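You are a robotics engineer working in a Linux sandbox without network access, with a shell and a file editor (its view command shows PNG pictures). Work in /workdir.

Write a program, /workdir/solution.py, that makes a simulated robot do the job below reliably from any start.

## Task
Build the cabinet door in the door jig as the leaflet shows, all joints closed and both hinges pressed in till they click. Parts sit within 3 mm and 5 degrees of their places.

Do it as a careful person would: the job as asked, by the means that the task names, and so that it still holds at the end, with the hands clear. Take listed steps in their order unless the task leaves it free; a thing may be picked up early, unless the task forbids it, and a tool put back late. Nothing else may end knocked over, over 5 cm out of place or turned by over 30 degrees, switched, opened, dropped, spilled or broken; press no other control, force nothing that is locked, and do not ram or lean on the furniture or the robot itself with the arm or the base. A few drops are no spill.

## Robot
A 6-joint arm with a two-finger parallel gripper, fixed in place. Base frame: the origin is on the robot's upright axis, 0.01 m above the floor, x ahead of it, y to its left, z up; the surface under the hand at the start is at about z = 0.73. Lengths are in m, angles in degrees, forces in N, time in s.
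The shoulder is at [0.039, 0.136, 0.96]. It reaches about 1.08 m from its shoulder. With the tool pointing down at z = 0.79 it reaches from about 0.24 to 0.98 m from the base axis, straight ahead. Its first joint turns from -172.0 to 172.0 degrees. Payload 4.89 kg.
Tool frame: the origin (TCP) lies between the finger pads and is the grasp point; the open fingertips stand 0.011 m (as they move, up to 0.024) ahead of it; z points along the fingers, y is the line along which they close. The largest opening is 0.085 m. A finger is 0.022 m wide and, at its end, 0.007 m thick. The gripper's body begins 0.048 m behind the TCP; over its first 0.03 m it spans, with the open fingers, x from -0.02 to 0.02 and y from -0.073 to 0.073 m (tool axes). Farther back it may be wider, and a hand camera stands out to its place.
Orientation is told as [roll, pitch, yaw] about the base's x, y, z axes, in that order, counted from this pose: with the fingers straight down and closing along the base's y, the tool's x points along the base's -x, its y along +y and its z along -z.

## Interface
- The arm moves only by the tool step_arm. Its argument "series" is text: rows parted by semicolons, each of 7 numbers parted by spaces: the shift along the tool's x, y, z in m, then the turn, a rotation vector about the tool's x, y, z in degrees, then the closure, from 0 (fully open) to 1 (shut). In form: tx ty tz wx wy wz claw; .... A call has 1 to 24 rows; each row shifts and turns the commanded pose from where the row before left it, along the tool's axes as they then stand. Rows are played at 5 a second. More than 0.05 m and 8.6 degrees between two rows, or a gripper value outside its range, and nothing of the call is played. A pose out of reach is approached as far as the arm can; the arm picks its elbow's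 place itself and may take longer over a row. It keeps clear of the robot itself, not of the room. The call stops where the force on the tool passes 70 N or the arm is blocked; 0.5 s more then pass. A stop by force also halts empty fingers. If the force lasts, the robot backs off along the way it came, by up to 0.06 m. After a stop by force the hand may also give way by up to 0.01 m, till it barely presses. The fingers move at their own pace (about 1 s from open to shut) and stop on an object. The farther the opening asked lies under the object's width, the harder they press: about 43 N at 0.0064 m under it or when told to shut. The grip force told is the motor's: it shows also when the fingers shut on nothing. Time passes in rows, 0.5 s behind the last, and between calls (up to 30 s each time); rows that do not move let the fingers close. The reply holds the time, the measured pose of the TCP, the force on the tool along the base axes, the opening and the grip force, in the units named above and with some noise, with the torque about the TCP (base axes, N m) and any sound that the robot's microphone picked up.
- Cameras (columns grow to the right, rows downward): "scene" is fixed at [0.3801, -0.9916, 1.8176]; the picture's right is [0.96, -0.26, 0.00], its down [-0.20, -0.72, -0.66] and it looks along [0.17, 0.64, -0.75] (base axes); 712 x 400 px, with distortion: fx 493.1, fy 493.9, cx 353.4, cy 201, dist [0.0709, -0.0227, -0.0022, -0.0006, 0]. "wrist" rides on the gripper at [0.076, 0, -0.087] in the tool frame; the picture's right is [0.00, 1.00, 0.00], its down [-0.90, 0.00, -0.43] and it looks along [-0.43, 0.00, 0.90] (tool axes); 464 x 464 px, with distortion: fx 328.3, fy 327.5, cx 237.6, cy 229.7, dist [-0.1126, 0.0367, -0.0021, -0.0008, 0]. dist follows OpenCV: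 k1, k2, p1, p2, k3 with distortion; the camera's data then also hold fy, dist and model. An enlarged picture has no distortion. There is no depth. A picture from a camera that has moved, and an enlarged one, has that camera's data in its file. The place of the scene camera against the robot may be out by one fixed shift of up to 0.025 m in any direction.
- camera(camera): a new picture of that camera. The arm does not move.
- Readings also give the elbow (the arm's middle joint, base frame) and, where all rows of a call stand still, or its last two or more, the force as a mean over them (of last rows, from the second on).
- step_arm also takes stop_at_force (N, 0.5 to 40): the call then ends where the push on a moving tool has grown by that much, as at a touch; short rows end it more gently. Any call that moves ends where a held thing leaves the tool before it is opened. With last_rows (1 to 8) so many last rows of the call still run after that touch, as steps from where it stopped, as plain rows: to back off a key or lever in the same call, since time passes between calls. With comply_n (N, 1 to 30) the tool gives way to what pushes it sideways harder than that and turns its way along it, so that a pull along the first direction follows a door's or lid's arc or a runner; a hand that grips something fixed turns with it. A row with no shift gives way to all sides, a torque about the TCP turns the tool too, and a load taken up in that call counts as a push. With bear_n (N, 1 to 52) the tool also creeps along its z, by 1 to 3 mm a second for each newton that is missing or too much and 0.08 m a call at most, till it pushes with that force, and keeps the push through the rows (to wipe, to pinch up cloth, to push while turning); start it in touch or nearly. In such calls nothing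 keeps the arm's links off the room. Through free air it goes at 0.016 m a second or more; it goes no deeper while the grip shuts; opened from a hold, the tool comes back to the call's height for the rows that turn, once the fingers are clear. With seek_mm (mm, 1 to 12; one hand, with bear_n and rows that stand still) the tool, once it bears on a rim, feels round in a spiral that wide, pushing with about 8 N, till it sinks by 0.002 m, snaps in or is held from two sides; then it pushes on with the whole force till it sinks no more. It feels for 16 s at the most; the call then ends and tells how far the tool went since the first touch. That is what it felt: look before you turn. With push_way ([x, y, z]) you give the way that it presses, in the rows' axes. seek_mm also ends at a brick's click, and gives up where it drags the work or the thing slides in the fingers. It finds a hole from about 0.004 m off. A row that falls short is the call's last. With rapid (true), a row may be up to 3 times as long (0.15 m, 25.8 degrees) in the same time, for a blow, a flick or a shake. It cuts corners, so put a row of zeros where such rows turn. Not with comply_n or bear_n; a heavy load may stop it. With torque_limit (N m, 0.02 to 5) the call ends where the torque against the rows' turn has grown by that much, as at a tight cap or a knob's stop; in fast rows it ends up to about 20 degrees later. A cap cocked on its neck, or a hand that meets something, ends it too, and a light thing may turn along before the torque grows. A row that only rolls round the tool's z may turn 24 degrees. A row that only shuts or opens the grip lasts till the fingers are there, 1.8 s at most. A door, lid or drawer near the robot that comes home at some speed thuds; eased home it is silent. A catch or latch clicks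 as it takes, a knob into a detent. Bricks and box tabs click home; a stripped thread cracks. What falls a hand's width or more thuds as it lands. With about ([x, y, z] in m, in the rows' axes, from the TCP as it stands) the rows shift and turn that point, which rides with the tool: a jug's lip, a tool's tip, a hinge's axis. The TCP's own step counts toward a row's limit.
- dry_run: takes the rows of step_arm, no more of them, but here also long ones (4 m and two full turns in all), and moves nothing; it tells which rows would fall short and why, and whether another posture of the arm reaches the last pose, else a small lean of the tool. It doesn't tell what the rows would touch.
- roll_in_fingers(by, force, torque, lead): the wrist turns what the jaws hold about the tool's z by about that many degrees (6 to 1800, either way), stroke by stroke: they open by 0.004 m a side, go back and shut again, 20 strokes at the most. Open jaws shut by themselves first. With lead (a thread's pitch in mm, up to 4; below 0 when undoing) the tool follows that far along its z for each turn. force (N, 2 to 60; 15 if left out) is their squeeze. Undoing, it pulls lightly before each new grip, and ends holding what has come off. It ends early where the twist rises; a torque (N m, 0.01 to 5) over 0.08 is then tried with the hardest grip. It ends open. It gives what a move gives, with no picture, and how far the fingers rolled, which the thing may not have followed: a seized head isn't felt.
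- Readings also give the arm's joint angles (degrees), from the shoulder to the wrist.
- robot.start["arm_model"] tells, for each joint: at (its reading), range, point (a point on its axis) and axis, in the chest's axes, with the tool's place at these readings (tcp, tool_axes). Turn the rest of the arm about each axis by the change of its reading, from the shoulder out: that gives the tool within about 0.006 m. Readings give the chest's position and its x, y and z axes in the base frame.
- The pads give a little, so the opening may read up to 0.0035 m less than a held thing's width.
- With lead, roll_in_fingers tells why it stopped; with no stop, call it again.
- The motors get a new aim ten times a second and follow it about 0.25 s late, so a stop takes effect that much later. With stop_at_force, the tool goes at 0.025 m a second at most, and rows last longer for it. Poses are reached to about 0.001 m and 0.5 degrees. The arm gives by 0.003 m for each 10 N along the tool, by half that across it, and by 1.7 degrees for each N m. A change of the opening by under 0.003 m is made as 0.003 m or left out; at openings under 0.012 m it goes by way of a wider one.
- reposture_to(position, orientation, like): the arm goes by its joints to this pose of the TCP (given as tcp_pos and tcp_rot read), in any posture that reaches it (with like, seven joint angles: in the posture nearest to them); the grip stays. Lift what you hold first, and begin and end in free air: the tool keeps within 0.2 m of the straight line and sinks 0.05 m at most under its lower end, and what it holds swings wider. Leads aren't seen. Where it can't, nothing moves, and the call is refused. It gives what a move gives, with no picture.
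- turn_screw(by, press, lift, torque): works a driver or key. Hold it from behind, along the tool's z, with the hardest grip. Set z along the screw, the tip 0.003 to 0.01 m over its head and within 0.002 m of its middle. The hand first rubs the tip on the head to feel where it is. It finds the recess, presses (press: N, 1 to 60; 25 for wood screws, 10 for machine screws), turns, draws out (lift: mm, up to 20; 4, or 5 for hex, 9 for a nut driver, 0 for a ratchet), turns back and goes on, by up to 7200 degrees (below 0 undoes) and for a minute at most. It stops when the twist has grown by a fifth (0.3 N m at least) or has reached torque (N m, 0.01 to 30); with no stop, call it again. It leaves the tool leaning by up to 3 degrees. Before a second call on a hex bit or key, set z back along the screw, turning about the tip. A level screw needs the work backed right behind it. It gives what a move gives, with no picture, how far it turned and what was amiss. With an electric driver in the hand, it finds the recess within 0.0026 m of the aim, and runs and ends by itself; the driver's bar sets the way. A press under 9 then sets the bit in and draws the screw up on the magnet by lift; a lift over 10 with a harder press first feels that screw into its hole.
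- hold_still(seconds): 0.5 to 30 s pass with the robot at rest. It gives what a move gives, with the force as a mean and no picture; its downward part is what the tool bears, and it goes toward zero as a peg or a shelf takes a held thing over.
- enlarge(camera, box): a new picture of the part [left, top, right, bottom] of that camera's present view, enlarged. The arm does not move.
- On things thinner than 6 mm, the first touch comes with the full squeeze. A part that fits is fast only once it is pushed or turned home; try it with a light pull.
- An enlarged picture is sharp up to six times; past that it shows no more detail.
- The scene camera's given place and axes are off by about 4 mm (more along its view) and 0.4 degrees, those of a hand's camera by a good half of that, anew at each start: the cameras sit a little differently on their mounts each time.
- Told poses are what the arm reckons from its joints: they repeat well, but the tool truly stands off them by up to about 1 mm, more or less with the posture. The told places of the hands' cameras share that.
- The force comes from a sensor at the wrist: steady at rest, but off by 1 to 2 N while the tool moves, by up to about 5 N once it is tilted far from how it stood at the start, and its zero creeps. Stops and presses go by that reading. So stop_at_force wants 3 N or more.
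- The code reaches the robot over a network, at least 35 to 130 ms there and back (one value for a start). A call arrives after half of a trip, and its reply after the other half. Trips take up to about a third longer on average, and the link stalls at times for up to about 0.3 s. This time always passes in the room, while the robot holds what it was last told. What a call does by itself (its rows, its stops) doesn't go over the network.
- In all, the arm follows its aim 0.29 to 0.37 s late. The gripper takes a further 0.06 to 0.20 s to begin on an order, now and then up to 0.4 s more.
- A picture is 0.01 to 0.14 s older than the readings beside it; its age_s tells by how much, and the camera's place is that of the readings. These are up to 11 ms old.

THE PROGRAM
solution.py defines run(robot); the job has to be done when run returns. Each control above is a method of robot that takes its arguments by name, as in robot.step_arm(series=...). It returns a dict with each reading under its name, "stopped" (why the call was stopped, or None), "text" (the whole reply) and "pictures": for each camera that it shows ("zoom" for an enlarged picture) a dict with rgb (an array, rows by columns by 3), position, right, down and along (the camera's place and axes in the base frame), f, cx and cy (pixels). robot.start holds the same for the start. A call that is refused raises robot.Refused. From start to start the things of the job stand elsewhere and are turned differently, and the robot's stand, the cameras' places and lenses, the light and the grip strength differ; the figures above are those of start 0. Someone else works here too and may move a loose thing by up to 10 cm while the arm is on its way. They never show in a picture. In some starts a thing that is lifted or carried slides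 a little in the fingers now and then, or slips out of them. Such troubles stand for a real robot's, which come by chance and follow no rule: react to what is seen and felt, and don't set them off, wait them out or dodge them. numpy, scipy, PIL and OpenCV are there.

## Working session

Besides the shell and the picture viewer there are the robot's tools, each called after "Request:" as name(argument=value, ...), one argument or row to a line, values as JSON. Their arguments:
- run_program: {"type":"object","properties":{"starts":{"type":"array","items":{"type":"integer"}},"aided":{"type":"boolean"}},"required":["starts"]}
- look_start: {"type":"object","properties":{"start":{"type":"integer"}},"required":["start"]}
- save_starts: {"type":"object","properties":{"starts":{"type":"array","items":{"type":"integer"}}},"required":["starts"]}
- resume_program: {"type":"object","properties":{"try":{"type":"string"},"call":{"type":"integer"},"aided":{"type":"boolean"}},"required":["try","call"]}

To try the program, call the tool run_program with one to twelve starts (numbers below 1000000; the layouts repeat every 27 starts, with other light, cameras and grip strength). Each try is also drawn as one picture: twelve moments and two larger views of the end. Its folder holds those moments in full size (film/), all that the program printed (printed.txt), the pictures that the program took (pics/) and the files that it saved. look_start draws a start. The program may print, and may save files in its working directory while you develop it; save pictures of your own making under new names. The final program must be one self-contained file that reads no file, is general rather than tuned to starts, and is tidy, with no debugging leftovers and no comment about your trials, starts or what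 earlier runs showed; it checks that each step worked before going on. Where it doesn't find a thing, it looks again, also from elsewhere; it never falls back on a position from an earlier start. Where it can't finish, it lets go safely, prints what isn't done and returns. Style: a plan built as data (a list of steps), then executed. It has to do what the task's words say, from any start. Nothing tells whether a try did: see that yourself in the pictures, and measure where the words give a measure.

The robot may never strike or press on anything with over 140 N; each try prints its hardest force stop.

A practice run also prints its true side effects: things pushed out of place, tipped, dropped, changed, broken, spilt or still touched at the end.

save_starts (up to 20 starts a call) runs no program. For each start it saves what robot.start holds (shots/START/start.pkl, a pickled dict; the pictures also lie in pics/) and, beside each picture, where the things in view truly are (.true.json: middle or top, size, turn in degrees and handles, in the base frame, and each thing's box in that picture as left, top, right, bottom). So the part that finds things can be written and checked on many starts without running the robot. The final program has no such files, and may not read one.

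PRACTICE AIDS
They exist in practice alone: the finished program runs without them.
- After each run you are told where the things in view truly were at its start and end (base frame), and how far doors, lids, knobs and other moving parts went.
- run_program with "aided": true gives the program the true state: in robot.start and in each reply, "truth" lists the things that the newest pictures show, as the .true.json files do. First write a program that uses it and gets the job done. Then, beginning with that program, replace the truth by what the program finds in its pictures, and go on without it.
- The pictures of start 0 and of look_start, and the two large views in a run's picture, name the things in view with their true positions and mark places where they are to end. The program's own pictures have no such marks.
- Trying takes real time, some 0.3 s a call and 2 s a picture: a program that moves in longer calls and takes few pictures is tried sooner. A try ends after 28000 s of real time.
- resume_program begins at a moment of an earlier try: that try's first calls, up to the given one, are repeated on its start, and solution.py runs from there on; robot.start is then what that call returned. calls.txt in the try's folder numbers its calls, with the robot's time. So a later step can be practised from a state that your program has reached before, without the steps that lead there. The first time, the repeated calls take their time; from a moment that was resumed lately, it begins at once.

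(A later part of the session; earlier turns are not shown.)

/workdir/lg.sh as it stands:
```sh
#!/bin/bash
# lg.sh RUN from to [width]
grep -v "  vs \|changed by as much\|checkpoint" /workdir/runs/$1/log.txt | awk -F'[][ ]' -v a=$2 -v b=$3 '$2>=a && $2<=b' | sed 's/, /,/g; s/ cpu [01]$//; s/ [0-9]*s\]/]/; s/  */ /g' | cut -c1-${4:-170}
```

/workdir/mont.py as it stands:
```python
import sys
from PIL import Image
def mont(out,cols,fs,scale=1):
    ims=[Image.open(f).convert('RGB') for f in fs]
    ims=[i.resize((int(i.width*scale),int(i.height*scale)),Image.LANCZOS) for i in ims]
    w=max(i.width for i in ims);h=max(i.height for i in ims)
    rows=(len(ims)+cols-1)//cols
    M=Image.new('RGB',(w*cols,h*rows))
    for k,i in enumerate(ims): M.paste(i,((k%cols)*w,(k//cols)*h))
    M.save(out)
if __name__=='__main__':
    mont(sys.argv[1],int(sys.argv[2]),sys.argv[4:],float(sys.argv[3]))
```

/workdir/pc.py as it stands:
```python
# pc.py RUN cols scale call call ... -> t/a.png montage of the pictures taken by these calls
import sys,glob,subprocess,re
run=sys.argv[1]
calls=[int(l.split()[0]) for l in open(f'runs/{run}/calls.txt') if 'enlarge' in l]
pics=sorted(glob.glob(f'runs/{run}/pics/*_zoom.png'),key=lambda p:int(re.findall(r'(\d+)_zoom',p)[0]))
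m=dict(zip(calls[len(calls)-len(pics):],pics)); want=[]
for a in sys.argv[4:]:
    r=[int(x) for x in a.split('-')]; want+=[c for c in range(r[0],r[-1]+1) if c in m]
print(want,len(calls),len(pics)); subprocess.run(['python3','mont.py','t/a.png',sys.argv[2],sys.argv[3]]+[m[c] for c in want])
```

Request:
run_program(
  starts=[30,33,35,36,38,40],
  aided=true,
)

```text
start 30: the program ran to its end; ended at 1839 s after 1086 calls; force stops 0; side effects: none; picture: runs/033_start30/film.png
truly, at the start (base frame, m): plain stile middle [0.599, -0.103, 0.757], turned -87.0 degrees; end rail middle [0.719, -0.079, 0.754], turned 155.0 degrees; end rail middle [0.606, 0.428, 0.742], turned 74.0 degrees; center rail middle [0.837, 0.208, 0.742], turned 163.0 degrees; door slat middle [0.662, -0.424, 0.762], turned -95.0 degrees; door slat middle [0.698, -0.428, 0.762], turned -95.0 degrees; door slat middle [0.734, -0.432, 0.762], turned -95.0 degrees; door slat middle [0.77, -0.433, 0.762], turned -95.0 degrees; door slat middle [0.805, -0.439, 0.762], turned -95.0 degrees; door slat middle [0.842, -0.437, 0.762], turned -95.0 degrees; door slat middle [0.877, -0.444, 0.762], turned -95.0 degrees; door slat middle [0.913, -0.448, 0.762], turned -95.0 degrees; hinge stile middle [0.525, -0.02, 0.742], turned -84.0 degrees; cup hinge middle [0.479, 0.267, 0.742], turned 7.0 degrees; cup hinge middle [0.716, 0.313, 0.742], turned 16.0 degrees; slat block middle [0.788, -0.436, 0.743], turned -95.0 degrees
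truly, at the end (base frame, m): plain stile middle [0.734, -0.074, 0.769], turned -85.0 degrees; end rail middle [0.749, -0.244, 0.866], turned 95.0 degrees; end rail middle [0.72, 0.095, 0.866], turned -85.0 degrees; center rail middle [0.735, -0.075, 0.866], turned -85.0 degrees; door slat middle [0.742, -0.156, 0.885], turned -85.0 degrees; door slat middle [0.742, -0.157, 0.846], turned 95.0 degrees; door slat middle [0.741, -0.156, 0.806], turned -85.0 degrees; door slat middle [0.742, -0.156, 0.925], turned 95.0 degrees; door slat middle [0.728, 0.008, 0.925], turned 95.0 degrees; door slat middle [0.728, 0.008, 0.885], turned -85.0 degrees; door slat middle [0.728, 0.007, 0.846], turned -85.0 degrees; door slat middle [0.728, 0.007, 0.806], turned 95.0 degrees; hinge stile middle [0.734, -0.074, 0.963], turned -85.0 degrees; cup hinge middle [0.69, 0.027, 0.967], turned -85.0 degrees; cup hinge middle [0.707, -0.182, 0.967], turned -85.0 degrees
[119] fit the center rail: the center rail is not seen under the fingers
[127] fit the center rail: the center rail is not where it was
[508] fit the left slat 4: the slat slipped out of the fingers
[577] fit the right slat 1: the slat slipped out of the fingers
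[606] fit the right slat 1: the slat slipped out of the fingers
[673] fit the right slat 2: the slat slipped out of the fingers
[687] fit the right slat 2: the slat is not in its seat
[855] fit the hinge stile: the hinge stile slipped out of the fingers
[968] fit the right hinge: the cup hinge slipped out of the fingers
[1010] fit the right hinge: the cup hinge is not seen under the fingers
[1086] The door is built.

start 33: the program ran to its end; ended at 3387 s after 1691 calls; force stops 0; side effects: none; picture: runs/033_start33/film.png
truly, at the start (base frame, m): plain stile middle [0.671, -0.247, 0.772], turned 88.0 degrees; end rail middle [0.901, 0.136, 0.757], turned 18.0 degrees; end rail middle [0.783, -0.26, 0.769], turned -78.0 degrees; center rail middle [0.914, -0.164, 0.757], turned -141.0 degrees; door slat middle [0.576, -0.568, 0.777], turned -101.0 degrees; door slat middle [0.611, -0.576, 0.777], turned -101.0 degrees; door slat middle [0.646, -0.584, 0.777], turned -101.0 degrees; door slat middle [0.682, -0.589, 0.777], turned -101.0 degrees; door slat middle [0.716, -0.599, 0.777], turned -101.0 degrees; door slat middle [0.752, -0.602, 0.777], turned -101.0 degrees; door slat middle [0.787, -0.612, 0.777], turned -101.0 degrees; door slat middle [0.822, -0.621, 0.777], turned -101.0 degrees; hinge stile middle [0.582, -0.209, 0.757], turned -91.0 degrees; cup hinge middle [0.591, 0.181, 0.757], turned 16.0 degrees; cup hinge middle [0.706, 0.256, 0.757], turned -63.0 degrees
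truly, at the end (base frame, m): plain stile middle [0.755, -0.277, 0.784], turned -96.0 degrees; end rail middle [0.773, -0.108, 0.881], turned -96.0 degrees; end rail middle [0.738, -0.447, 0.881], turned 84.0 degrees; center rail middle [0.755, -0.277, 0.881], turned 84.0 degrees; door slat middle [0.747, -0.359, 0.861], turned -96.0 degrees; door slat middle [0.747, -0.359, 0.821], turned 84.0 degrees; door slat middle [0.764, -0.195, 0.939], turned -96.0 degrees; door slat middle [0.747, -0.359, 0.9], turned -96.0 degrees; door slat middle [0.747, -0.36, 0.939], turned 84.0 degrees; door slat middle [0.764, -0.195, 0.9], turned 84.0 degrees; door slat middle [0.764, -0.195, 0.861], turned -96.0 degrees; door slat middle [0.763, -0.195, 0.821], turned -96.0 degrees; hinge stile middle [0.756, -0.277, 0.978], turned 84.0 degrees; cup hinge middle [0.591, 0.181, 0.757], turned 16.0 degrees; cup hinge middle [0.706, 0.256, 0.757], turned -63.0 degrees
[94] fit the plain stile: the center rail slipped out of the fingers
[140] fit the plain stile: the plain stile slipped out of the fingers
[278] fit the left rail: the end rail slipped out of the fingers
[543] fit the left slat 4: the slat slipped out of the fingers
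[606] fit the right slat 1: the slat slipped out of the fingers
[620] fit the right slat 1: the slat is not in its seat
[719] fit the right slat 3: the slat is not where it was
[827] fit the hinge stile: the hinge stile slipped out of the fingers
[857] fit the hinge stile: the hinge stile is not where it was
[907] fit the hinge stile: the hinge stile is not where it was
[940] fit the hinge stile: the hinge stile is not where it was
[990] fit the hinge stile: the hinge stile is not where it was
[1022] fit the hinge stile: the hinge stile is not where it was
[1298] fit the hinge stile: no hinge stile came to lie handy
[1511] fit the hinge stile: the hinge stile was set down to be gripped anew
[1605] fit the hinge stile: the hinge stile is not in its seat
[1690] fit the hinge stile: not found again: hinge stile
[1691] Not done: fit the hinge stile; fit the left hinge; fit the right hinge; check the door; take the hand away

start 35: the program ran to its end; ended at 2242 s after 1574 calls; force stops 0; side effects: none; picture: runs/033_start35/film.png
truly, at the start (base frame, m): plain stile middle [0.751, -0.147, 0.771], turned -96.0 degrees; end rail middle [0.737, 0.329, 0.755], turned 4.0 degrees; end rail middle [0.912, 0.318, 0.755], turned 26.0 degrees; center rail middle [0.684, 0.077, 0.755], turned 89.0 degrees; door slat middle [0.623, -0.469, 0.775], turned -96.0 degrees; door slat middle [0.659, -0.474, 0.775], turned -96.0 degrees; door slat middle [0.694, -0.479, 0.775], turned -96.0 degrees; door slat middle [0.73, -0.481, 0.775], turned -96.0 degrees; door slat middle [0.766, -0.488, 0.775], turned -96.0 degrees; door slat middle [0.802, -0.488, 0.775], turned -96.0 degrees; door slat middle [0.837, -0.495, 0.775], turned -96.0 degrees;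 door slat middle [0.873, -0.501, 0.775], turned -96.0 degrees; hinge stile middle [0.647, -0.161, 0.755], turned -86.0 degrees; cup hinge middle [0.805, 0.356, 0.756], turned 99.0 degrees; cup hinge middle [0.68, 0.151, 0.756], turned 175.0 degrees
truly, at the end (base frame, m): plain stile middle [0.855, -0.159, 0.783], turned -96.0 degrees; end rail middle [0.839, -0.271, 0.833], turned 46.0 degrees; end rail middle [0.874, 0.011, 0.88], turned -96.0 degrees; center rail middle [0.855, -0.159, 0.88], turned -97.0 degrees; door slat middle [0.625, -0.47, 0.775], turned -96.0 degrees; door slat middle [0.785, -0.239, 0.758], turned 73.0 degrees; door slat middle [0.761, 0.077, 0.749], turned -9.0 degrees; door slat middle [0.78, -0.217, 0.749], turned 85.0 degrees; door slat middle [0.865, -0.076, 0.938], turned -96.0 degrees; door slat middle [0.865, -0.076, 0.898], turned -96.0 degrees; door slat middle [0.865, -0.076, 0.859], turned -96.0 degrees; door slat middle [0.864, -0.075, 0.819], turned -96.0 degrees; hinge stile middle [0.647, -0.161, 0.755], turned -86.0 degrees; cup hinge middle [0.805, 0.356, 0.756], turned 99.0 degrees; cup hinge middle [0.679, 0.194, 0.767], turned -123.0 degrees
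[232] fit the center rail: the center rail is not seen under the fingers
[240] fit the center rail: the center rail is not where it was
[632] fit the left slat 3: the slat slipped out of the fingers
[742] fit the right slat 1: the slat slipped out of the fingers
[777] fit the right slat 1: the slat slipped out of the fingers
[850] fit the right slat 1: the slat is not in its seat
[926] fit the right slat 1: the slat is not in its seat
[1132] fit the right slat 1: the slat slipped out of the fingers
[1364] fit the right slat 1: the slat slipped out of the fingers
[1427] fit the right slat 1: the slat is not in its seat
[1456] fit the right slat 1: the cup hinge slipped out of the fingers
[1488] fit the right slat 1: the slat is not where it was
[1547] fit the right slat 1: the fingers met something beside the slat
[1560] fit the right slat 1: the fingers met something beside the slat
[1573] fit the right slat 1: the fingers met something beside the slat
[1574] Not done: fit the right slat 1; fit the right slat 2; fit the right slat 3; fit the right slat 4; fit the hinge stile; fit the left hinge; fit the right hinge; check the door; take the hand away

start 36: the program ran to its end; ended at 3570 s after 1721 calls; force stops 0; side effects: none; picture: runs/033_start36/film.png
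truly, at the start (base frame, m): plain stile middle [0.601, -0.089, 0.763], turned -90.0 degrees; end rail middle [0.511, 0.281, 0.763], turned 18.0 degrees; end rail middle [0.865, 0.132, 0.747], turned 21.0 degrees; center rail middle [0.575, 0.437, 0.747], turned -67.0 degrees; door slat middle [0.503, -0.507, 0.768], turned -90.0 degrees; door slat middle [0.539, -0.509, 0.768], turned -90.0 degrees; door slat middle [0.575, -0.51, 0.768], turned -90.0 degrees; door slat middle [0.611, -0.508, 0.768], turned -90.0 degrees; door slat middle [0.647, -0.511, 0.768], turned -90.0 degrees; door slat middle [0.683, -0.507, 0.768], turned -90.0 degrees; door slat middle [0.719, -0.511, 0.768], turned -90.0 degrees; door slat middle [0.755, -0.513, 0.768], turned -90.0 degrees; hinge stile middle [0.5, -0.078, 0.747], turned -91.0 degrees; cup hinge middle [0.809, 0.049, 0.748], turned 55.0 degrees; cup hinge middle [0.654, 0.372, 0.748], turned -81.0 degrees; rail block middle [0.663, 0.169, 0.754], turned -91.0 degrees
truly, at the end (base frame, m): plain stile middle [0.709, -0.132, 0.775], turned -91.0 degrees; end rail middle [0.711, 0.038, 0.872], turned -91.0 degrees; end rail middle [0.707, -0.302, 0.872], turned 89.0 degrees; center rail middle [0.709, -0.132, 0.872], turned 89.0 degrees; door slat middle [0.708, -0.215, 0.812], turned 89.0 degrees; door slat middle [0.708, -0.214, 0.89], turned 90.0 degrees; door slat middle [0.71, -0.049, 0.93], turned 90.0 degrees; door slat middle [0.709, -0.214, 0.851], turned 89.0 degrees; door slat middle [0.71, -0.049, 0.89], turned 89.0 degrees; door slat middle [0.71, -0.049, 0.851], turned 89.0 degrees; door slat middle [0.71, -0.049, 0.812], turned 89.0 degrees; door slat middle [0.708, -0.215, 0.93], turned 90.0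 degrees; hinge stile middle [0.709, -0.132, 0.969], turned -91.0 degrees; cup hinge middle [0.672, -0.237, 0.972], turned -91.0 degrees; cup hinge middle [0.674, -0.027, 0.972], turned -91.0 degrees
[73] fit the plain stile: the cup hinge slipped out of the fingers
[271] fit the left slat 1: the slat slipped out of the fingers
[347] fit the left slat 2: the slat slipped out of the fingers
[383] fit the left slat 2: the slat slipped out of the fingers
[412] fit the left slat 2: the slat slipped out of the fingers
[526] fit the left slat 4: the slat slipped out of the fingers
[582] fit the left slat 4: the slat is not where it was
[703] fit the right slat 2: the slat is not where it was
[745] fit the right slat 2: the slat is not where it was
[814] fit the right slat 3: the slat slipped out of the fingers
[828] fit the right slat 3: the slat is not in its seat
[1082] fit the right slat 4: no slat came to lie handy
[1281] fit the right slat 4: no slat came to lie handy
[1434] fit the right slat 4: the slat slipped out of the fingers
[1465] fit the right slat 4: the slat is not where it was
[1546] fit the hinge stile: the hinge stile slipped out of the fingers
[1721] The door is built.

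start 38: the program ran to its end; ended at 1301 s after 835 calls; force stops 0; side effects: none; picture: runs/033_start38/film.png
truly, at the start (base frame, m): plain stile middle [0.609, 0.024, 0.769], turned -97.0 degrees; end rail middle [0.871, 0.057, 0.753], turned 155.0 degrees; end rail middle [0.83, 0.026, 0.772], turned -147.0 degrees; center rail middle [0.702, -0.015, 0.765], turned -162.0 degrees; door slat middle [0.526, -0.328, 0.774], turned -118.0 degrees; door slat middle [0.557, -0.346, 0.774], turned -118.0 degrees; door slat middle [0.589, -0.364, 0.774], turned -118.0 degrees; door slat middle [0.621, -0.379, 0.774], turned -118.0 degrees; door slat middle [0.651, -0.399, 0.774], turned -118.0 degrees; door slat middle [0.685, -0.412, 0.774], turned -118.0 degrees; door slat middle [0.715, -0.432, 0.774], turned -118.0 degrees; door slat middle [0.746, -0.451, 0.774], turned -118.0 degrees; hinge stile middle [0.535, -0.035, 0.753], turned -94.0 degrees; cup hinge middle [0.549, 0.305, 0.754], turned 155.0 degrees; cup hinge middle [0.629, 0.462, 0.754], turned 41.0 degrees
truly, at the end (base frame, m): plain stile middle [0.73, -0.039, 0.781], turned -93.0 degrees; end rail middle [0.722, -0.209, 0.878], turned 87.0 degrees; end rail middle [0.737, 0.131, 0.878], turned -93.0 degrees; center rail middle [0.73, -0.039, 0.878], turned 87.0 degrees; door slat middle [0.726, -0.122, 0.936], turned -92.0 degrees; door slat middle [0.726, -0.122, 0.896], turned -92.0 degrees; door slat middle [0.726, -0.122, 0.857], turned -92.0 degrees; door slat middle [0.726, -0.121, 0.818], turned -93.0 degrees; door slat middle [0.733, 0.043, 0.936], turned -92.0 degrees; door slat middle [0.733, 0.044, 0.896], turned -92.0 degrees; door slat middle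 [0.733, 0.043, 0.857], turned -92.0 degrees; door slat middle [0.733, 0.043, 0.818], turned -92.0 degrees; hinge stile middle [0.729, -0.039, 0.975], turned -92.0 degrees; cup hinge middle [0.698, 0.067, 0.977], turned -92.0 degrees; cup hinge middle [0.689, -0.143, 0.977], turned -93.0 degrees
[371] fit the left slat 3: the slat slipped out of the fingers
[628] fit the hinge stile: the hinge stile slipped out of the fingers
[707] fit the left hinge: the cup hinge slipped out of the fingers
[835] The door is built.

start 40: the program ran to its end; ended at 3587 s after 2437 calls; force stops 0; side effects: cd hinge on the floor; picture: runs/033_start40/film.png
truly, at the start (base frame, m): plain stile middle [0.736, 0.018, 0.766], turned -88.0 degrees; end rail middle [0.934, 0.196, 0.757], turned 151.0 degrees; end rail middle [0.94, 0.088, 0.757], turned -23.0 degrees; center rail middle [0.7, 0.419, 0.751], turned 97.0 degrees; door slat middle [0.721, -0.425, 0.771], turned -63.0 degrees; door slat middle [0.754, -0.41, 0.771], turned -63.0 degrees; door slat middle [0.786, -0.395, 0.771], turned -63.0 degrees; door slat middle [0.817, -0.376, 0.771], turned -63.0 degrees; door slat middle [0.851, -0.363, 0.771], turned -63.0 degrees; door slat middle [0.881, -0.342, 0.771], turned -63.0 degrees; door slat middle [0.914, -0.329, 0.771], turned -63.0 degrees; door slat middle [0.947, -0.314, 0.771], turned -63.0 degrees; hinge stile middle [0.644, 0.187, 0.751], turned -97.0 degrees; cup hinge middle [0.845, 0.564, 0.751], turned 145.0 degrees; cup hinge middle [0.734, 0.508, 0.751], turned 60.0 degrees
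truly, at the end (base frame, m): plain stile middle [0.844, 0.017, 0.778], turned -88.0 degrees; end rail middle [0.838, 0.186, 0.875], turned -88.0 degrees; end rail middle [0.85, -0.153, 0.875], turned 92.0 degrees; center rail middle [0.844, 0.017, 0.875], turned -88.0 degrees; door slat middle [0.847, -0.065, 0.933], turned 92.0 degrees; door slat middle [0.847, -0.066, 0.894], turned -88.0 degrees; door slat middle [0.847, -0.065, 0.855], turned 92.0 degrees; door slat middle [0.847, -0.065, 0.815], turned 92.0 degrees; door slat middle [0.841, 0.099, 0.933], turned 92.0 degrees; door slat middle [0.841, 0.099, 0.894], turned 92.0 degrees; door slat middle [0.841, 0.1, 0.855], turned 92.0 degrees; door slat middle [0.841, 0.099, 0.815], turned 92.0 degrees; hinge stile middle [0.844, 0.016, 0.972], turned -88.0 degrees; cup hinge middle [0.804, 0.12, 0.976], turned -88.0 degrees; cup hinge middle [0.18, 0.34, 0.018], turned -90.0 degrees
[340] fit the right rail: the rail was held with its groove outward
[679] fit the right slat 2: the slat slipped out of the fingers
[987] fit the right slat 3: the right slat 3 would not go in
[995] fit the right slat 3: the slat is not where it was
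[1528] fit the hinge stile: the hinge stile slipped out of the fingers
[1866] fit the left hinge: the cup hinge slipped out of the fingers
[1956] fit the right hinge: the cup hinge is not where it was
[1973] fit the right hinge: the cup hinge is not where it was
[1990] fit the right hinge: the cup hinge is not where it was
[2007] fit the right hinge: the cup hinge is not where it was
[2024] fit the right hinge: the cup hinge is not where it was
[2114] fit the right hinge: the cup hinge is not where it was
[2168] fit the right hinge: the cup hinge is not where it was
[2258] fit the right hinge: the cup hinge is not where it was
[2312] fit the right hinge: the cup hinge is not where it was
[2402] fit the right hinge: the cup hinge is not where it was
[2419] fit the right hinge: the cup hinge is not where it was
[2436] fit the right hinge: the cup hinge is not where it was
[2437] Not done: fit the right hinge; check the door; take the hand away
```

```bash
cd /workdir; wc -l /tmp/mc.txt; awk '{k=$0; sub(/^[0-9]+ (OK|FAIL) +(LEFT)? *[0-9]+ /,"",k); split(k,a," \\["); n[a[1]]++; if($2=="FAIL")f[a[1]]++; if($3=="LEFT"&&$2=="OK")l[a[1]]++} END{for(k in n)print k,n[k],"fail",f[k]+0,"left",l[k]+0}' /tmp/mc.txt | sort; grep FAIL /tmp/mc.txt | cut -c1-130 | head -30
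```

```text
73 /tmp/mc.txt
center rail 0 1 fail 0 left 0
center rail 1 1 fail 0 left 0
cup hinge 0 2 fail 0 left 0
cup hinge 1 4 fail 0 left 0
cup hinge 2 7 fail 1 left 4
cup hinge 3 5 fail 2 left 3
cup hinge 4 2 fail 0 left 2
end rail 0 7 fail 1 left 1
end rail 1 3 fail 2 left 0
hinge stile 0 1 fail 0 left 0
hinge stile 1 5 fail 0 left 0
hinge stile 2 1 fail 0 left 0
hinge stile 3 1 fail 1 left 0
plain stile 0 1 fail 0 left 0
plain stile 1 4 fail 1 left 0
plain stile 2 3 fail 3 left 0
slat 1 25 fail 6 left 7
4 FAIL LEFT 12 slat 1 [95.0, 84.0] 0.91 1s !the slat block cannot be slid along !the slat block cannot be slid along !the slat blo
7 FAIL LEFT 16 cup hinge 2 [-28.0, 93.0] 0.86 391s drag30 drag30 drag30 drag30 drag30 drag30 drag30 drag30 drag30 drag30 drag30 dr
9 FAIL LEFT 7 end rail 1 [-180.0, 109.0] 0.96 190s !there is no free way for the arm !there is no free way for the arm !there is n
25 FAIL LEFT 8 plain stile 1 [31.0, 132.0] 1.00 217s drag30 drag30 drag30 drag30 drag30 drag30 drag30 drag30 drag30 drag30 drag30 
26 FAIL LEFT 14 end rail 0 [-154.0, -126.0] 0.70 9s er 0 !there is no free way for the arm !there is no free way for the arm !ther
28 FAIL LEFT 11 cup hinge 3 [-49.0, -82.0] 0.65 591s drag50 drag30 drag30 drag30 drag30 drag30 drag30 drag30 drag30 drag30 drag30 
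31 FAIL LEFT 9 plain stile 2 [-1.0, -103.0] 0.62 172s ch 2 aside drag30 drag30 drag30 drag30 drag30 drag30 drag30 drag30 drag30 dr
32 FAIL LEFT 14 slat 1 [270.0, 121.0] 1.06 307s drag30 drag30 drag30 drag30 drag30 drag30 drag30 drag30 drag30 drag30 drag30 drag3
33 FAIL LEFT 14 slat 1 [119.0, 116.0] 1.00 348s drag30 drag30 drag30 drag30 drag30 drag30 drag30 drag30 drag30 drag30 drag30 drag3
39 FAIL LEFT 16 slat 1 [114.0, 114.0] 0.88 3s !the slat block cannot be slid along !the slat block cannot be slid along !the slat 
46 FAIL LEFT 8 plain stile 2 [60.0, -74.0] 0.80 386s drag30 drag30 drag30 drag30 drag30 drag30 drag30 drag30 drag30 drag30 drag30 
48 FAIL LEFT 2 slat 1 [394.0, 192.0] 1.14 23s FEWSTANDS !the slat cannot be gripped as it lies
51 FAIL LEFT 6 end rail 1 [-265.0, 142.0] 0.92 932s drag30 drag30 drag30 drag30 drag30 drag30 drag30 drag30 drag30 drag30 drag30 d
55 FAIL LEFT 16 cup hinge 3 [-115.0, 113.0] 0.88 326s drag30 drag30 drag30 drag30 drag30 drag30 drag30 drag30 drag30 drag30 drag30
65 FAIL LEFT 2 slat 1 [180.0, 129.0] 0.99 1s !the slat block cannot be slid along !the slat block cannot be slid along !the slat b
66 FAIL LEFT 16 hinge stile 3 [-42.0, -105.0] 0.66 138s drag30 drag30 drag30 drag30 drag30 drag30 drag30 drag30 drag30 drag30 drag
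72 FAIL LEFT 16 plain stile 2 [40.0, -119.0] 0.64 138s cr 0 aside ch 4 aside drag30 drag30 drag30 drag30 drag30 drag30 drag30 drag
```

```bash
cd /workdir && ./lg.sh 033_start33 820 1700 150 | grep -v "door \[\|feed\|held\|stops so far\|touch_down" | awk 'NR<=42'
```

```text
[822] take gap 49.9/50.0
[823] DROP hinge stile [-8.2,-28.7,281.3] [-14.28,3.12,-5.0] row 13 of 19
[824] ! heard: thud,thud [-0.8,0.9,1.4] 0.0619
[827] PRINT fit the hinge stile: the hinge stile slipped out of the fingers
[839] find_missing [] [('hinge stile',[1.6,1.6,-0.3])] cpu 73
[839] find_missing [] [('hinge stile',[1.6,1.6,-0.3])]
[839] next_move hinge stile ('[876.6,-309.4,788.7] [17.15,179.18,-0.0]',0.045,array([ 0.029,-0.006, 0. ])) cpu 2
[844] refresh hinge stile [876.2,-309.4,756.8] [-63.81,77.35,-77.09] [1.2,1.6,-0.2]
[844] next_move hinge stile ('[876.2,-309.4,788.7] [17.06,179.19,-0.0]',0.045,array([ 0.029,-0.006, 0. ])) cpu 2
[851] next_move hinge stile ('[904.9,-314.3,788.7] [17.06,179.19,-0.0]',0.045,array([-0.029, 0.006, 0. ]))
[857] PRINT fit the hinge stile: the hinge stile is not where it was
[868] find_missing [] [('hinge stile',[1.7,1.0,0.3])] cpu 61
[868] find_missing [] [('hinge stile',[1.7,1.0,0.3])]
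[868] next_move hinge stile ('[906.7,-315.0,789.3] [5.01,179.93,-0.0]',0.045,array([-0.03 , 0.002, 0. ]))
[877] groove hinge stile 0.00
[877] refresh hinge stile [906.6,-315.1,757.3] [68.07,-71.9,-71.54] [1.6,0.9,0.3]
[877] next_move hinge stile ('[906.6,-315.1,789.3] [5.07,179.93,-0.0]',0.045,array([-0.03 , 0.002, 0. ]))
[884] next_move hinge stile ('[879.4,-313.5,789.3] [5.07,179.93,-0.0]',0.045,array([ 0.03 ,-0.002, 0. ]))
[894] groove hinge stile 0.00
[894] refresh hinge stile [879.3,-313.3,757.7] [68.24,-71.77,-71.25] [1.3,0.7,0.7]
[894] next_move hinge stile ('[879.3,-313.3,789.7] [4.61,179.94,-0.0]',0.045,array([ 0.03 ,-0.002, 0. ]))
[901] next_move hinge stile ('[907.9,-314.9,789.7] [4.61,179.94,-0.0]',0.045,array([-0.03 , 0.002, 0. ]))
[907] PRINT fit the hinge stile: the hinge stile is not where it was
[918] find_missing [] [('hinge stile',[1.1,0.7,0.3])] cpu 58
[918] find_missing [] [('hinge stile',[1.1,0.7,0.3])]
[918] next_move hinge stile ('[905.1,-315.3,789.2] [15.22,179.36,-0.0]',0.045,array([-0.03 , 0.005, 0. ]))
[927] groove hinge stile 0.00
[927] refresh hinge stile [905.3,-314.9,757.2] [64.42,-76.46,-76.36] [1.3,1.1,0.2]
[927] next_move hinge stile ('[905.3,-314.9,789.0] [15.3,179.35,-0.0]',0.045,array([-0.03 , 0.005, 0. ]))
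[934] next_move hinge stile ('[877.4,-310.4,789.0] [15.3,179.35,-0.0]',0.045,array([ 0.03 ,-0.005, 0. ]))
[940] PRINT fit the hinge stile: the hinge stile is not where it was
[951] find_missing [] [('hinge stile',[1.3,1.0,0.6])] cpu 64
[951] find_missing [] [('hinge stile',[1.3,1.0,0.6])]
[951] next_move hinge stile ('[878.3,-311.0,791.6] [23.85,178.41,-0.0]',0,array([ 0.015,-0.026, 0. ]))
[960] groove hinge stile 0.00
[960] refresh hinge stile [878.6,-310.8,757.6] [61.0,-79.65,-80.85] [1.6,1.2,0.6]
[960] next_move hinge stile ('[878.6,-310.8,791.6] [23.84,178.41,-0.0]',0,array([ 0.015,-0.026, 0. ]))
[966] next_move hinge stile seat=[0.0,0.0,219.0] [0.0,0.0,180.0] cost 0.4 grip [-30.0,19.0,0.0] [90.0,0.0,0.0] open 68 rock 0
[977] groove hinge stile 0.00
[977] refresh hinge stile [893.2,-334.6,756.9] [63.25,-78.71,-78.13] [1.2,1.4,-0.1]
[977] next_move hinge stile ('[892.3,-338.7,792.3] [-135.14,-108.55,-11.82]',0,array([-0.029, 0.006, 0. ])) cpu 2
[983] ! the forearm leant on something,up to 22 N [1.9,-1.9,6.8] 0.0
```

```bash
cd /workdir && pkill -f s3.py; ./lg.sh 033_start33 1470 1700 170 | grep -v "door \[\|stops so far\|touch_down\|groove" | awk 'NR<=45'
```

```text
[1470] refresh hinge stile [893.8,-232.0,757.6] [76.84,57.14,56.76] [0.8,1.0,0.6]
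[1470] next_move hinge stile seat=[0.0,0.0,219.0] [0.0,0.0,180.0] cost 3.2 grip [57.3,21.4,0.0] [-20.53,-116.4,116.4] open 68 rock 0
[1477] take gap 49.9/50.0
[1484] held hinge stile [-0.1,-6.9,-0.2] [0.08,-0.3,3.33] 0.61/0.96 err [0.5,1.3,0.1] SLID [1.0,-0.0,0.0] [0.0,-4.0,-0.0]
[1496] held hinge stile [-0.0,-0.2,0.0] [0.11,0.01,-0.0] 0.62/0.93 err [1.6,0.9,0.6] 
[1507] held hinge stile [-0.9,0.4,0.0] [-0.12,-0.01,-0.15] 0.62/0.96 err [0.9,-0.4,0.7] 
[1507] line_up goal [-0.4,-0.4,0.2] [0.03,-0.08,0.02] at [-0.5,-0.2,27.5] [-0.01,-0.24,-0.08] cpu 3
[1508] feed True [737.5,-215.0,995.4] [-53.04,90.04,-90.04] F [ 1. 0.2 -0.6] T [ 0.28 0.22 -0.05]
[1509] lower True [0.9,0.6,236.0] [0.38,-0.01,179.82] [-0.3,0.8,-0.4] cpu 3
[1511] PRINT fit the hinge stile: the hinge stile was set down to be gripped anew
[1512] next_move hinge stile seat=True cost 0.0 grip [30.0,0.0,27.3] [0.0,180.0,0.0] open 37 rock 0
[1523] refresh hinge stile [755.9,-276.1,978.5] [0.19,0.01,84.32] [0.9,0.9,0.5]
[1523] next_move hinge stile seat=True cost 0.0 grip [30.0,0.0,27.3] [0.0,180.0,0.0] open 37 rock 0
[1530] take gap 18.7/19.0
[1539] held hinge stile [-0.1,-0.2,-0.5] [-0.15,0.01,0.04] 0.63/0.47 err [0.1,1.3,0.8] cpu 2
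[1553] held hinge stile [-0.5,0.2,-1.8] [0.47,0.45,0.04] 0.60/0.51 err [0.6,1.2,0.5] 
[1564] held hinge stile [-0.5,-0.4,0.7] [-0.45,0.29,0.11] 0.63/0.49 err [0.6,1.5,0.9] 
[1578] held hinge stile [0.5,0.3,-0.7] [0.3,-0.33,-0.14] 0.61/0.50 err [0.4,1.5,-0.1] 
[1591] held hinge stile [0.2,-0.3,0.6] [-0.3,0.2,0.1] 0.63/0.48 err [-0.2,0.9,1.1] 
[1591] line_up goal [-0.0,0.4,0.3] [-0.01,-0.01,-0.05] at [0.2,0.1,27.9] [-0.27,0.11,0.06] cpu 4
[1592] feed False [753.4,-306.1,1008.9] [133.36,120.71,-0.68] F [ 0.3 0.3 -1.1] T [ 0.01 0.06 -0.01]
[1593] lower True [0.3,0.3,220.4] [-0.27,0.11,0.16] [-0.4,0.4,-1.3] cpu 4
[1599] joined hinge stile False home 0.44 else 0.23
[1602] joined hinge stile False home 0.47 else 0.22
[1605] joined hinge stile False home 0.44 else 0.23
[1605] PRINT fit the hinge stile: the hinge stile is not in its seat
[1617] find_missing ['hinge stile'] [('slat',[0.5,2.1,-0.6])] cpu 135
[1617] find_missing ['hinge stile'] [('slat',[0.5,2.1,-0.6])] cpu 128
[1654] find_missing ['hinge stile'] [('slat',[0.5,2.1,-0.6])] cpu 105
[1654] find_missing ['hinge stile'] [('slat',[0.5,2.1,-0.6])] cpu 93
[1690] find_missing ['hinge stile'] [('slat',[0.5,2.1,-0.6])] cpu 105
[1690] find_missing ['hinge stile'] [('slat',[0.5,2.1,-0.6])] cpu 114
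[1690] PRINT fit the hinge stile: not found again: hinge stile
[1690] STEP put down what is held t=3351
[1690] STEP take the hand away t=3351
[1691] PRINT Not done: fit the hinge stile; fit the left hinge; fit the right hinge; check the door; take the hand away
```

```bash
cd /workdir && ./lg.sh 033_start35 735 1140 170 | grep -v "door \[\|stops so far\|touch_down\|groove\|feed\|true " | awk 'NR<=62'
```

```text
[738] take gap 5.9/6.0
[739] DROP slat [278.8,-195.3,224.3] [3.11,0.15,-0.24] row 6 of 15
[740] ! heard: thud [-0.2,0.1,-0.1] 0.0181
[742] PRINT fit the right slat 1: the slat slipped out of the fingers
[754] find_missing [] [('slat',[0.4,-1.0,1.7])] cpu 18
[754] find_missing [] [('slat',[0.4,-1.0,1.7])]
[754] next_move slat seat=True cost 4.1 grip [38.0,-21.7,0.0] [0.0,127.28,127.28] open 58 rock 0 cpu 2
[760] refresh slat [706.1,-330.7,749.9] [-70.26,-67.9,67.94] [0.1,-0.7,0.9]
[760] next_move slat seat=True cost 4.1 grip [38.0,-21.7,0.0] [0.0,127.28,127.28] open 58 rock 0 cpu 2
[772] take gap 39.7/39.5
[773] DROP slat [155.1,-80.0,106.0] [-60.12,-0.92,-7.37] row 6 of 17
[777] PRINT fit the right slat 1: the slat slipped out of the fingers
[789] find_missing [] [('slat',[-0.3,0.2,2.5])] cpu 9
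[789] find_missing [] [('slat',[-0.3,0.2,2.5])]
[789] next_move slat seat=None cost 7.5 grip [38.0,-21.7,0.0] [0.0,127.28,127.28] open 44 rock 0 cpu 5
[795] refresh slat [718.9,-315.4,749.8] [-64.37,-76.65,76.55] [-0.1,0.6,0.8]
[795] next_move slat seat=True cost 5.6 grip [20.0,-21.7,0.0] [0.0,127.28,127.28] open 44 rock 0 cpu 2
[806] take gap 39.7/39.5
[814] held slat [0.6,0.7,-0.1] [-0.33,0.18,0.03] 0.65/0.52 err [-0.3,0.8,-0.5] cpu 2
[824] held slat [0.1,-0.5,0.0] [-0.34,-0.05,0.43] 0.66/0.74 err [-1.3,0.6,-0.4] 
[833] held slat [-0.1,0.2,-0.0] [0.02,-0.02,-0.21] 0.65/0.72 err [-0.2,-0.2,0.1] 
[833] line_up goal [-1.8,-0.8,-0.5] [-0.02,0.04,-0.41] at [-2.1,-1.3,179.5] [-0.44,-0.06,-0.3] cpu 3
[835] lower True [80.6,-1.3,172.5] [-0.44,-0.06,-0.3] [-0.3,-1.3,0.4] cpu 3
[842] joined right slat 1 False home 0.00 else 0.00
[846] joined right slat 1 False home 0.00 else 0.03
[850] joined right slat 1 False home 0.00 else 0.00
[850] PRINT fit the right slat 1: the slat is not in its seat
[862] find_missing [] [('slat',[-0.2,-0.4,2.2])] cpu 13
[862] find_missing [] [('slat',[-0.2,-0.4,2.2])]
[862] next_move slat seat=True cost 2.1 grip [0.0,-21.7,0.0] [0.0,127.28,127.28] open 58 rock 0
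[869] refresh slat [758.0,-248.1,749.7] [-69.15,69.88,-69.94] [-0.0,-0.1,0.7]
[869] next_move slat seat=True cost 3.6 grip [20.0,-21.7,0.0] [0.0,127.28,127.28] open 52 rock 0
[881] take gap 39.7/39.5
[890] held slat [2.6,2.4,-0.9] [-0.17,0.03,0.03] 0.58/0.56 err [0.9,-2.2,-0.9] SLID [-3.5,0.0,3.5] [0.0,0.0,0.0] cpu 2
[900] held slat [-2.1,-2.3,0.7] [-0.63,0.29,0.43] 0.67/0.77 err [-1.3,0.4,0.3] SLID [3.5,0.0,-3.5] [0.0,0.0,0.0] cpu 2
[909] held slat [-0.1,0.4,-0.0] [0.14,-0.04,-0.41] 0.63/0.67 err [-0.2,-0.2,-0.7] cpu 2
[909] line_up goal [-1.3,-0.9,-0.5] [-0.02,-0.03,-0.31] at [-1.1,-1.2,179.7] [0.23,0.03,-0.59] cpu 6
[911] lower True [81.0,-0.7,168.5] [0.23,0.03,-0.59] [0.1,-1.8,-0.2] cpu 6
[918] joined right slat 1 False home 0.00 else 0.00
[922] joined right slat 1 False home 0.00 else 0.03
[926] joined right slat 1 False home 0.00 else 0.00
[926] PRINT fit the right slat 1: the slat is not in its seat
[938] find_missing [] [('slat',[-1.1,-0.1,2.2])] cpu 11
[938] find_missing [] [('slat',[-1.1,-0.1,2.2])]
[938] next_move slat seat=True cost 0.5 grip [0.0,0.0,28.0] [0.0,180.0,0.0] open 24 rock 0 cpu 2
[944] refresh slat [694.9,-479.2,777.1] [-0.27,-0.06,-96.39] [-0.1,-0.2,2.1]
[944] next_move slat seat=True cost 0.5 grip [0.0,0.0,28.0] [0.0,180.0,0.0] open 24 rock 0 cpu 2
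[951] take gap 5.9/6.0
[959] held slat [-0.1,-0.4,-0.6] [-0.63,0.03,-0.49] 0.68/0.81 err [-0.7,-0.4,0.8] cpu 2
[969] held slat [-0.1,0.1,0.2] [0.2,0.1,-0.01] 0.67/0.77 err [-0.2,0.3,0.7] 
[969] line_up goal [-0.5,-0.2,-0.1] [0.06,-0.01,0.22] at [-0.7,-0.1,180.1] [0.2,0.03,0.04] cpu 3
[973] lower False [82.3,-0.1,240.7] [0.2,0.03,0.04] [0.2,-0.3,-1.4] cpu 3
[980] held slat [-0.0,-0.0,0.1] [-0.05,-0.0,0.01] 0.67/0.79 err [-0.3,-0.2,0.6] 
[980] line_up goal [-0.2,-0.0,-0.1] [0.04,-0.02,0.02] at [-0.2,-0.1,180.0] [0.15,0.03,0.05]
[984] lower False [81.9,-0.1,240.4] [0.15,0.03,0.05] [0.4,-0.3,-0.8]
[991] held slat [-0.0,-0.0,0.0] [-0.01,0.05,0.0] 0.67/0.81 err [-0.2,0.2,0.3] 
[1000] held slat [-0.1,0.1,0.3] [0.3,0.11,-0.0] 0.70/0.75 err [-0.5,0.1,1.6] 
[1000] line_up goal [-0.8,-1.5,-0.0] [0.06,-0.04,-0.09] at [-0.3,-1.4,180.0] [0.54,-0.31,-0.05]
[1004] lower False [82.4,-0.7,240.2] [0.54,-0.31,-0.05] [0.2,0.0,-1.3]
[1011] held slat [-0.0,-0.1,0.0] [-0.16,0.12,0.01] 0.69/0.75 err [0.1,-0.2,1.1] 
[1021] held slat [-0.0,0.1,0.1] [0.16,0.07,-0.01] 0.68/0.75 err [-0.6,0.1,0.9] 
[1030] held slat [0.2,-0.1,-0.6] [-0.28,-0.42,-0.01] 0.69/0.79 err [-0.5,0.2,0.8] 
```

```bash
cd /workdir && grep "true end rail" runs/033_start35/log.txt | head -8; ./lg.sh 033_start35 330 420 170 | grep -v "stops so far\|touch_down\|true " | awk 'NR<=24'; python3 pc.py 033_start35 3 1 826 831 840 844 848 969
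```

```text
[333 602s]    true end rail [-171.5, -0.2, 122.2] -97.0 180
[373 668s]    true end rail [168.7, -0.2, 122.1] 83.0 0
[373 668s]    true end rail [-171.5, -0.2, 122.2] -97.0 180
[333] door [-0.2,-0.1,-0.0] [0.03,0.07,0.06] side [-0.2 -0.1 -0.4] [[-0.8,-0.3,-0.0],[-0.2,-0.3,0.0]]
[333] joined left rail True home 0.89 else 0.44
[333] inspect left rail None None
[333] STEP fit the right rail t=435
[333] next_move end rail seat=True cost 2.3 grip [0.0,20.5,35.2] [100.84,100.84,-41.77] open 68 rock 0
[340] groove end rail 1.83
[340] refresh end rail [737.0,328.8,755.0] [-89.95,-3.34,3.01] [-0.0,-0.2,-0.0]
[340] next_move end rail seat=True cost 0.6 grip [0.0,16.0,35.2] [100.84,100.84,-41.77] open 68 rock 0
[347] take gap 50.0/50.0
[355] door [-0.3,-0.7,0.2] [0.01,0.02,0.06] side [-0.2 -0. -0.1] [[-0.7,-0.3,0.0],[-0.6,-0.1,-0.1],[-0.1,-0.3,-0.0]]
[355] held end rail [-0.2,-0.3,0.0] [0.01,-0.0,0.39] 0.90/0.83 err [-0.1,-0.1,0.6] cpu 2
[355] groove end rail 0.90
[364] door [-0.3,-0.4,0.2] [0.03,-0.03,0.01] side [-0.1 -0. -0. ] [[-0.7,-0.3,0.0],[-0.7,0.0,-0.1],[-0.1,-0.2,-0.0]]
[364] held end rail [-0.0,-0.1,0.0] [0.08,-0.01,-0.17] 0.88/0.89 err [0.0,-0.5,0.3] 
[364] groove end rail 0.91
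[364] line_up goal [1.1,0.8,0.4] [-0.03,0.07,-0.05] at [0.7,1.1,27.4] [0.13,-0.03,-0.37] cpu 2
[365] feed False [819.6,-325.3,915.8] [8.03,134.71,-3.63] F [-0.6 0.1 0.7] T [-0.01 -0.07 0.04]
[366] lower True [169.2,-0.5,122.4] [-0.07,-0.11,179.55] [0.3,-0.5,0.6] cpu 3
[373] door [-0.4,-0.4,0.3] [0.05,0.03,0.01] side [-0.2 -0.1 -0.1] [[-0.6,-0.4,0.0],[-0.8,-0.1,-0.1],[-0.3,-0.3,0.0]]
[373] joined right rail True home 0.86 else 0.38
[373] inspect right rail None None
[373] STEP fit the left slat 1 t=494
[379] refresh slat [622.7,-469.1,776.8] [-0.47,0.31,-96.38] [-0.3,-0.1,1.8]
[385] feed True [563.7,-462.7,804.7] [119.65,-134.29,-0.01] F [ 2.6 -0.2 1. ] T [-0.03 -0.08 0.03]
[831, 840, 844, 848, 969] 909 909
```

View /workdir/t/a.png

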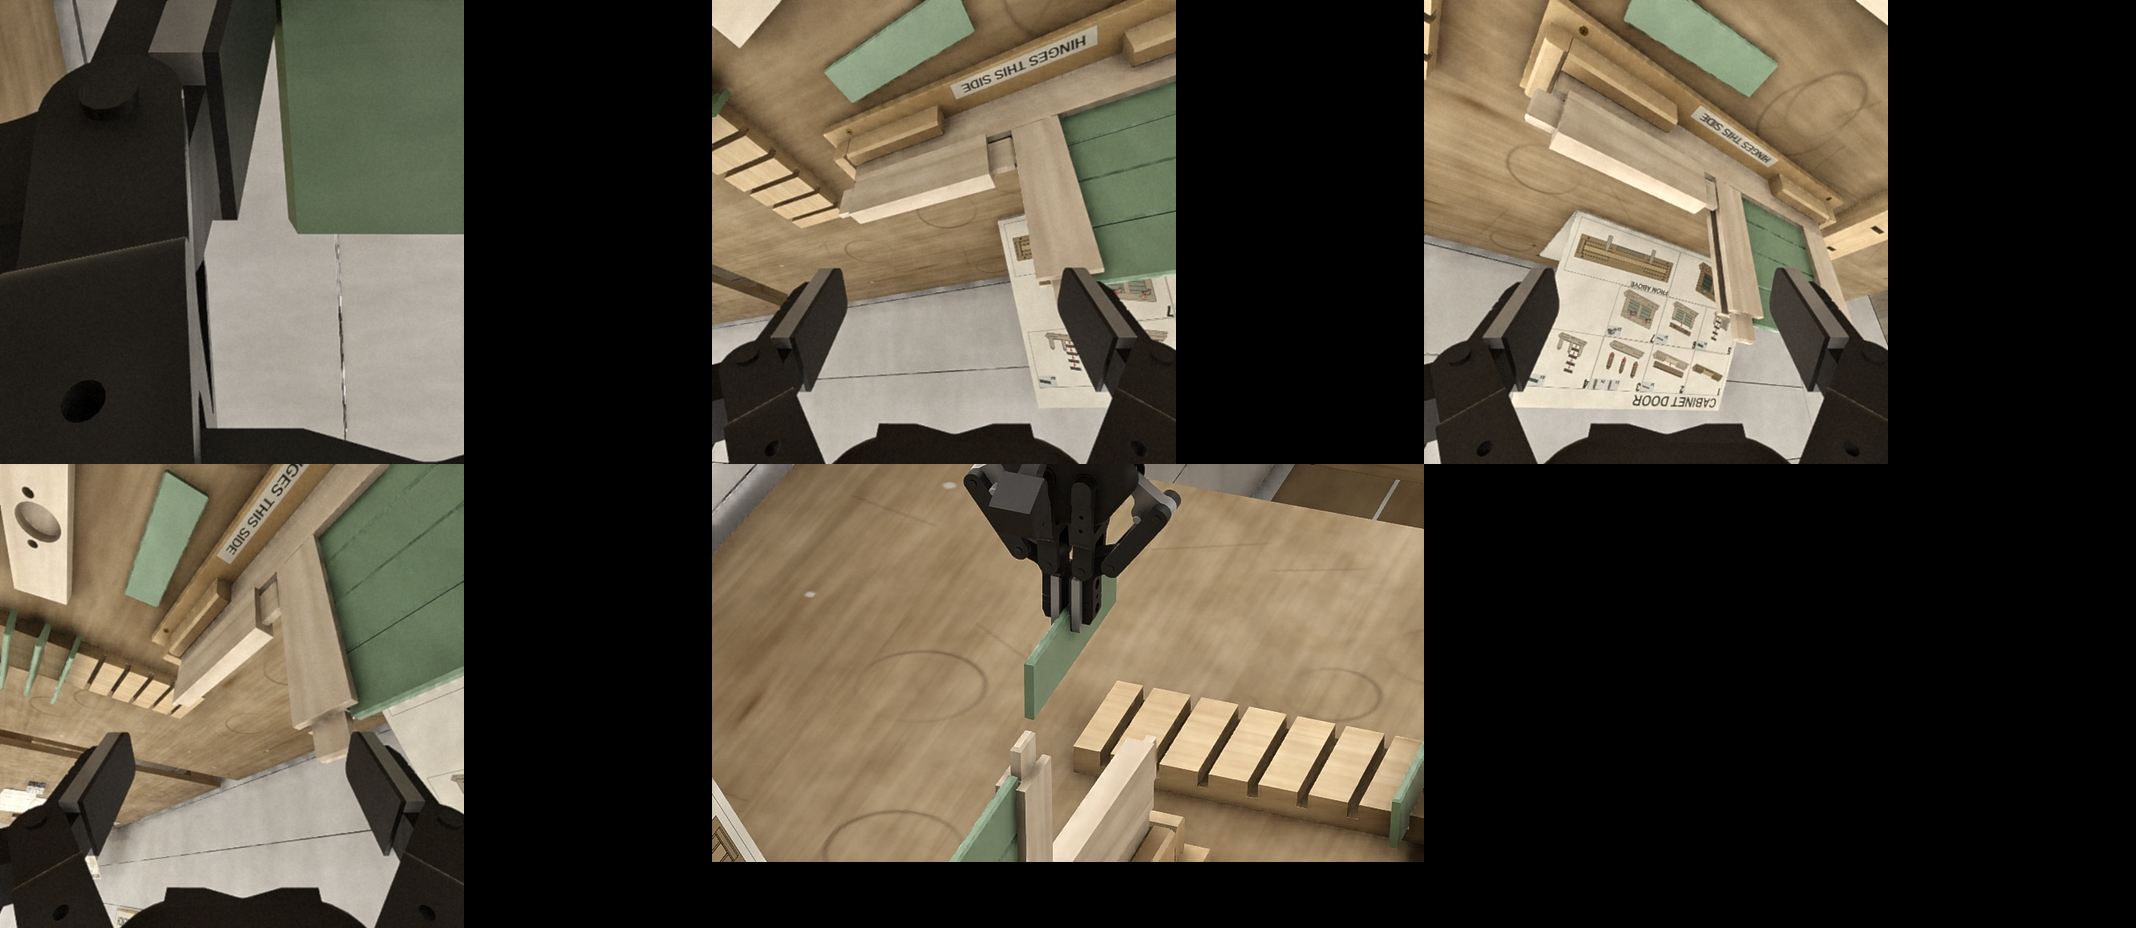

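```bash
cd /workdir && ./lg.sh 033_start35 374 830 170 | grep "!\|DROP" | grep -v "stops so far" | head -12; sed -n '/^77[0-9] /p' runs/033_start35/calls.txt | cut -c1-160; python3 pc.py 033_start35 4 0.6 746 750 757 759 765 781 785 787
```

```text
[629] DROP slat [179.9,-75.0,184.4] [-0.04,-0.03,-0.03] row 8 of 21
[630] ! heard: thud [0.1,0.0,-0.7] 0.0181
[739] DROP slat [278.8,-195.3,224.3] [3.11,0.15,-0.24] row 6 of 15
[740] ! heard: thud [-0.2,0.1,-0.1] 0.0181
[773] DROP slat [155.1,-80.0,106.0] [-60.12,-0.92,-7.37] row 6 of 17
770 982.6 s step_arm
771 984.7 s step_arm
772 986.8 s step_arm
773 989.6 s step_arm
774 990.9 s step_arm
775 991.8 s step_arm
776 992.9 s step_arm
777 994.8 s step_arm
778 996.1 s step_arm
779 999.1 s step_arm
[746, 750, 757, 759, 781, 785, 787] 909 909
```

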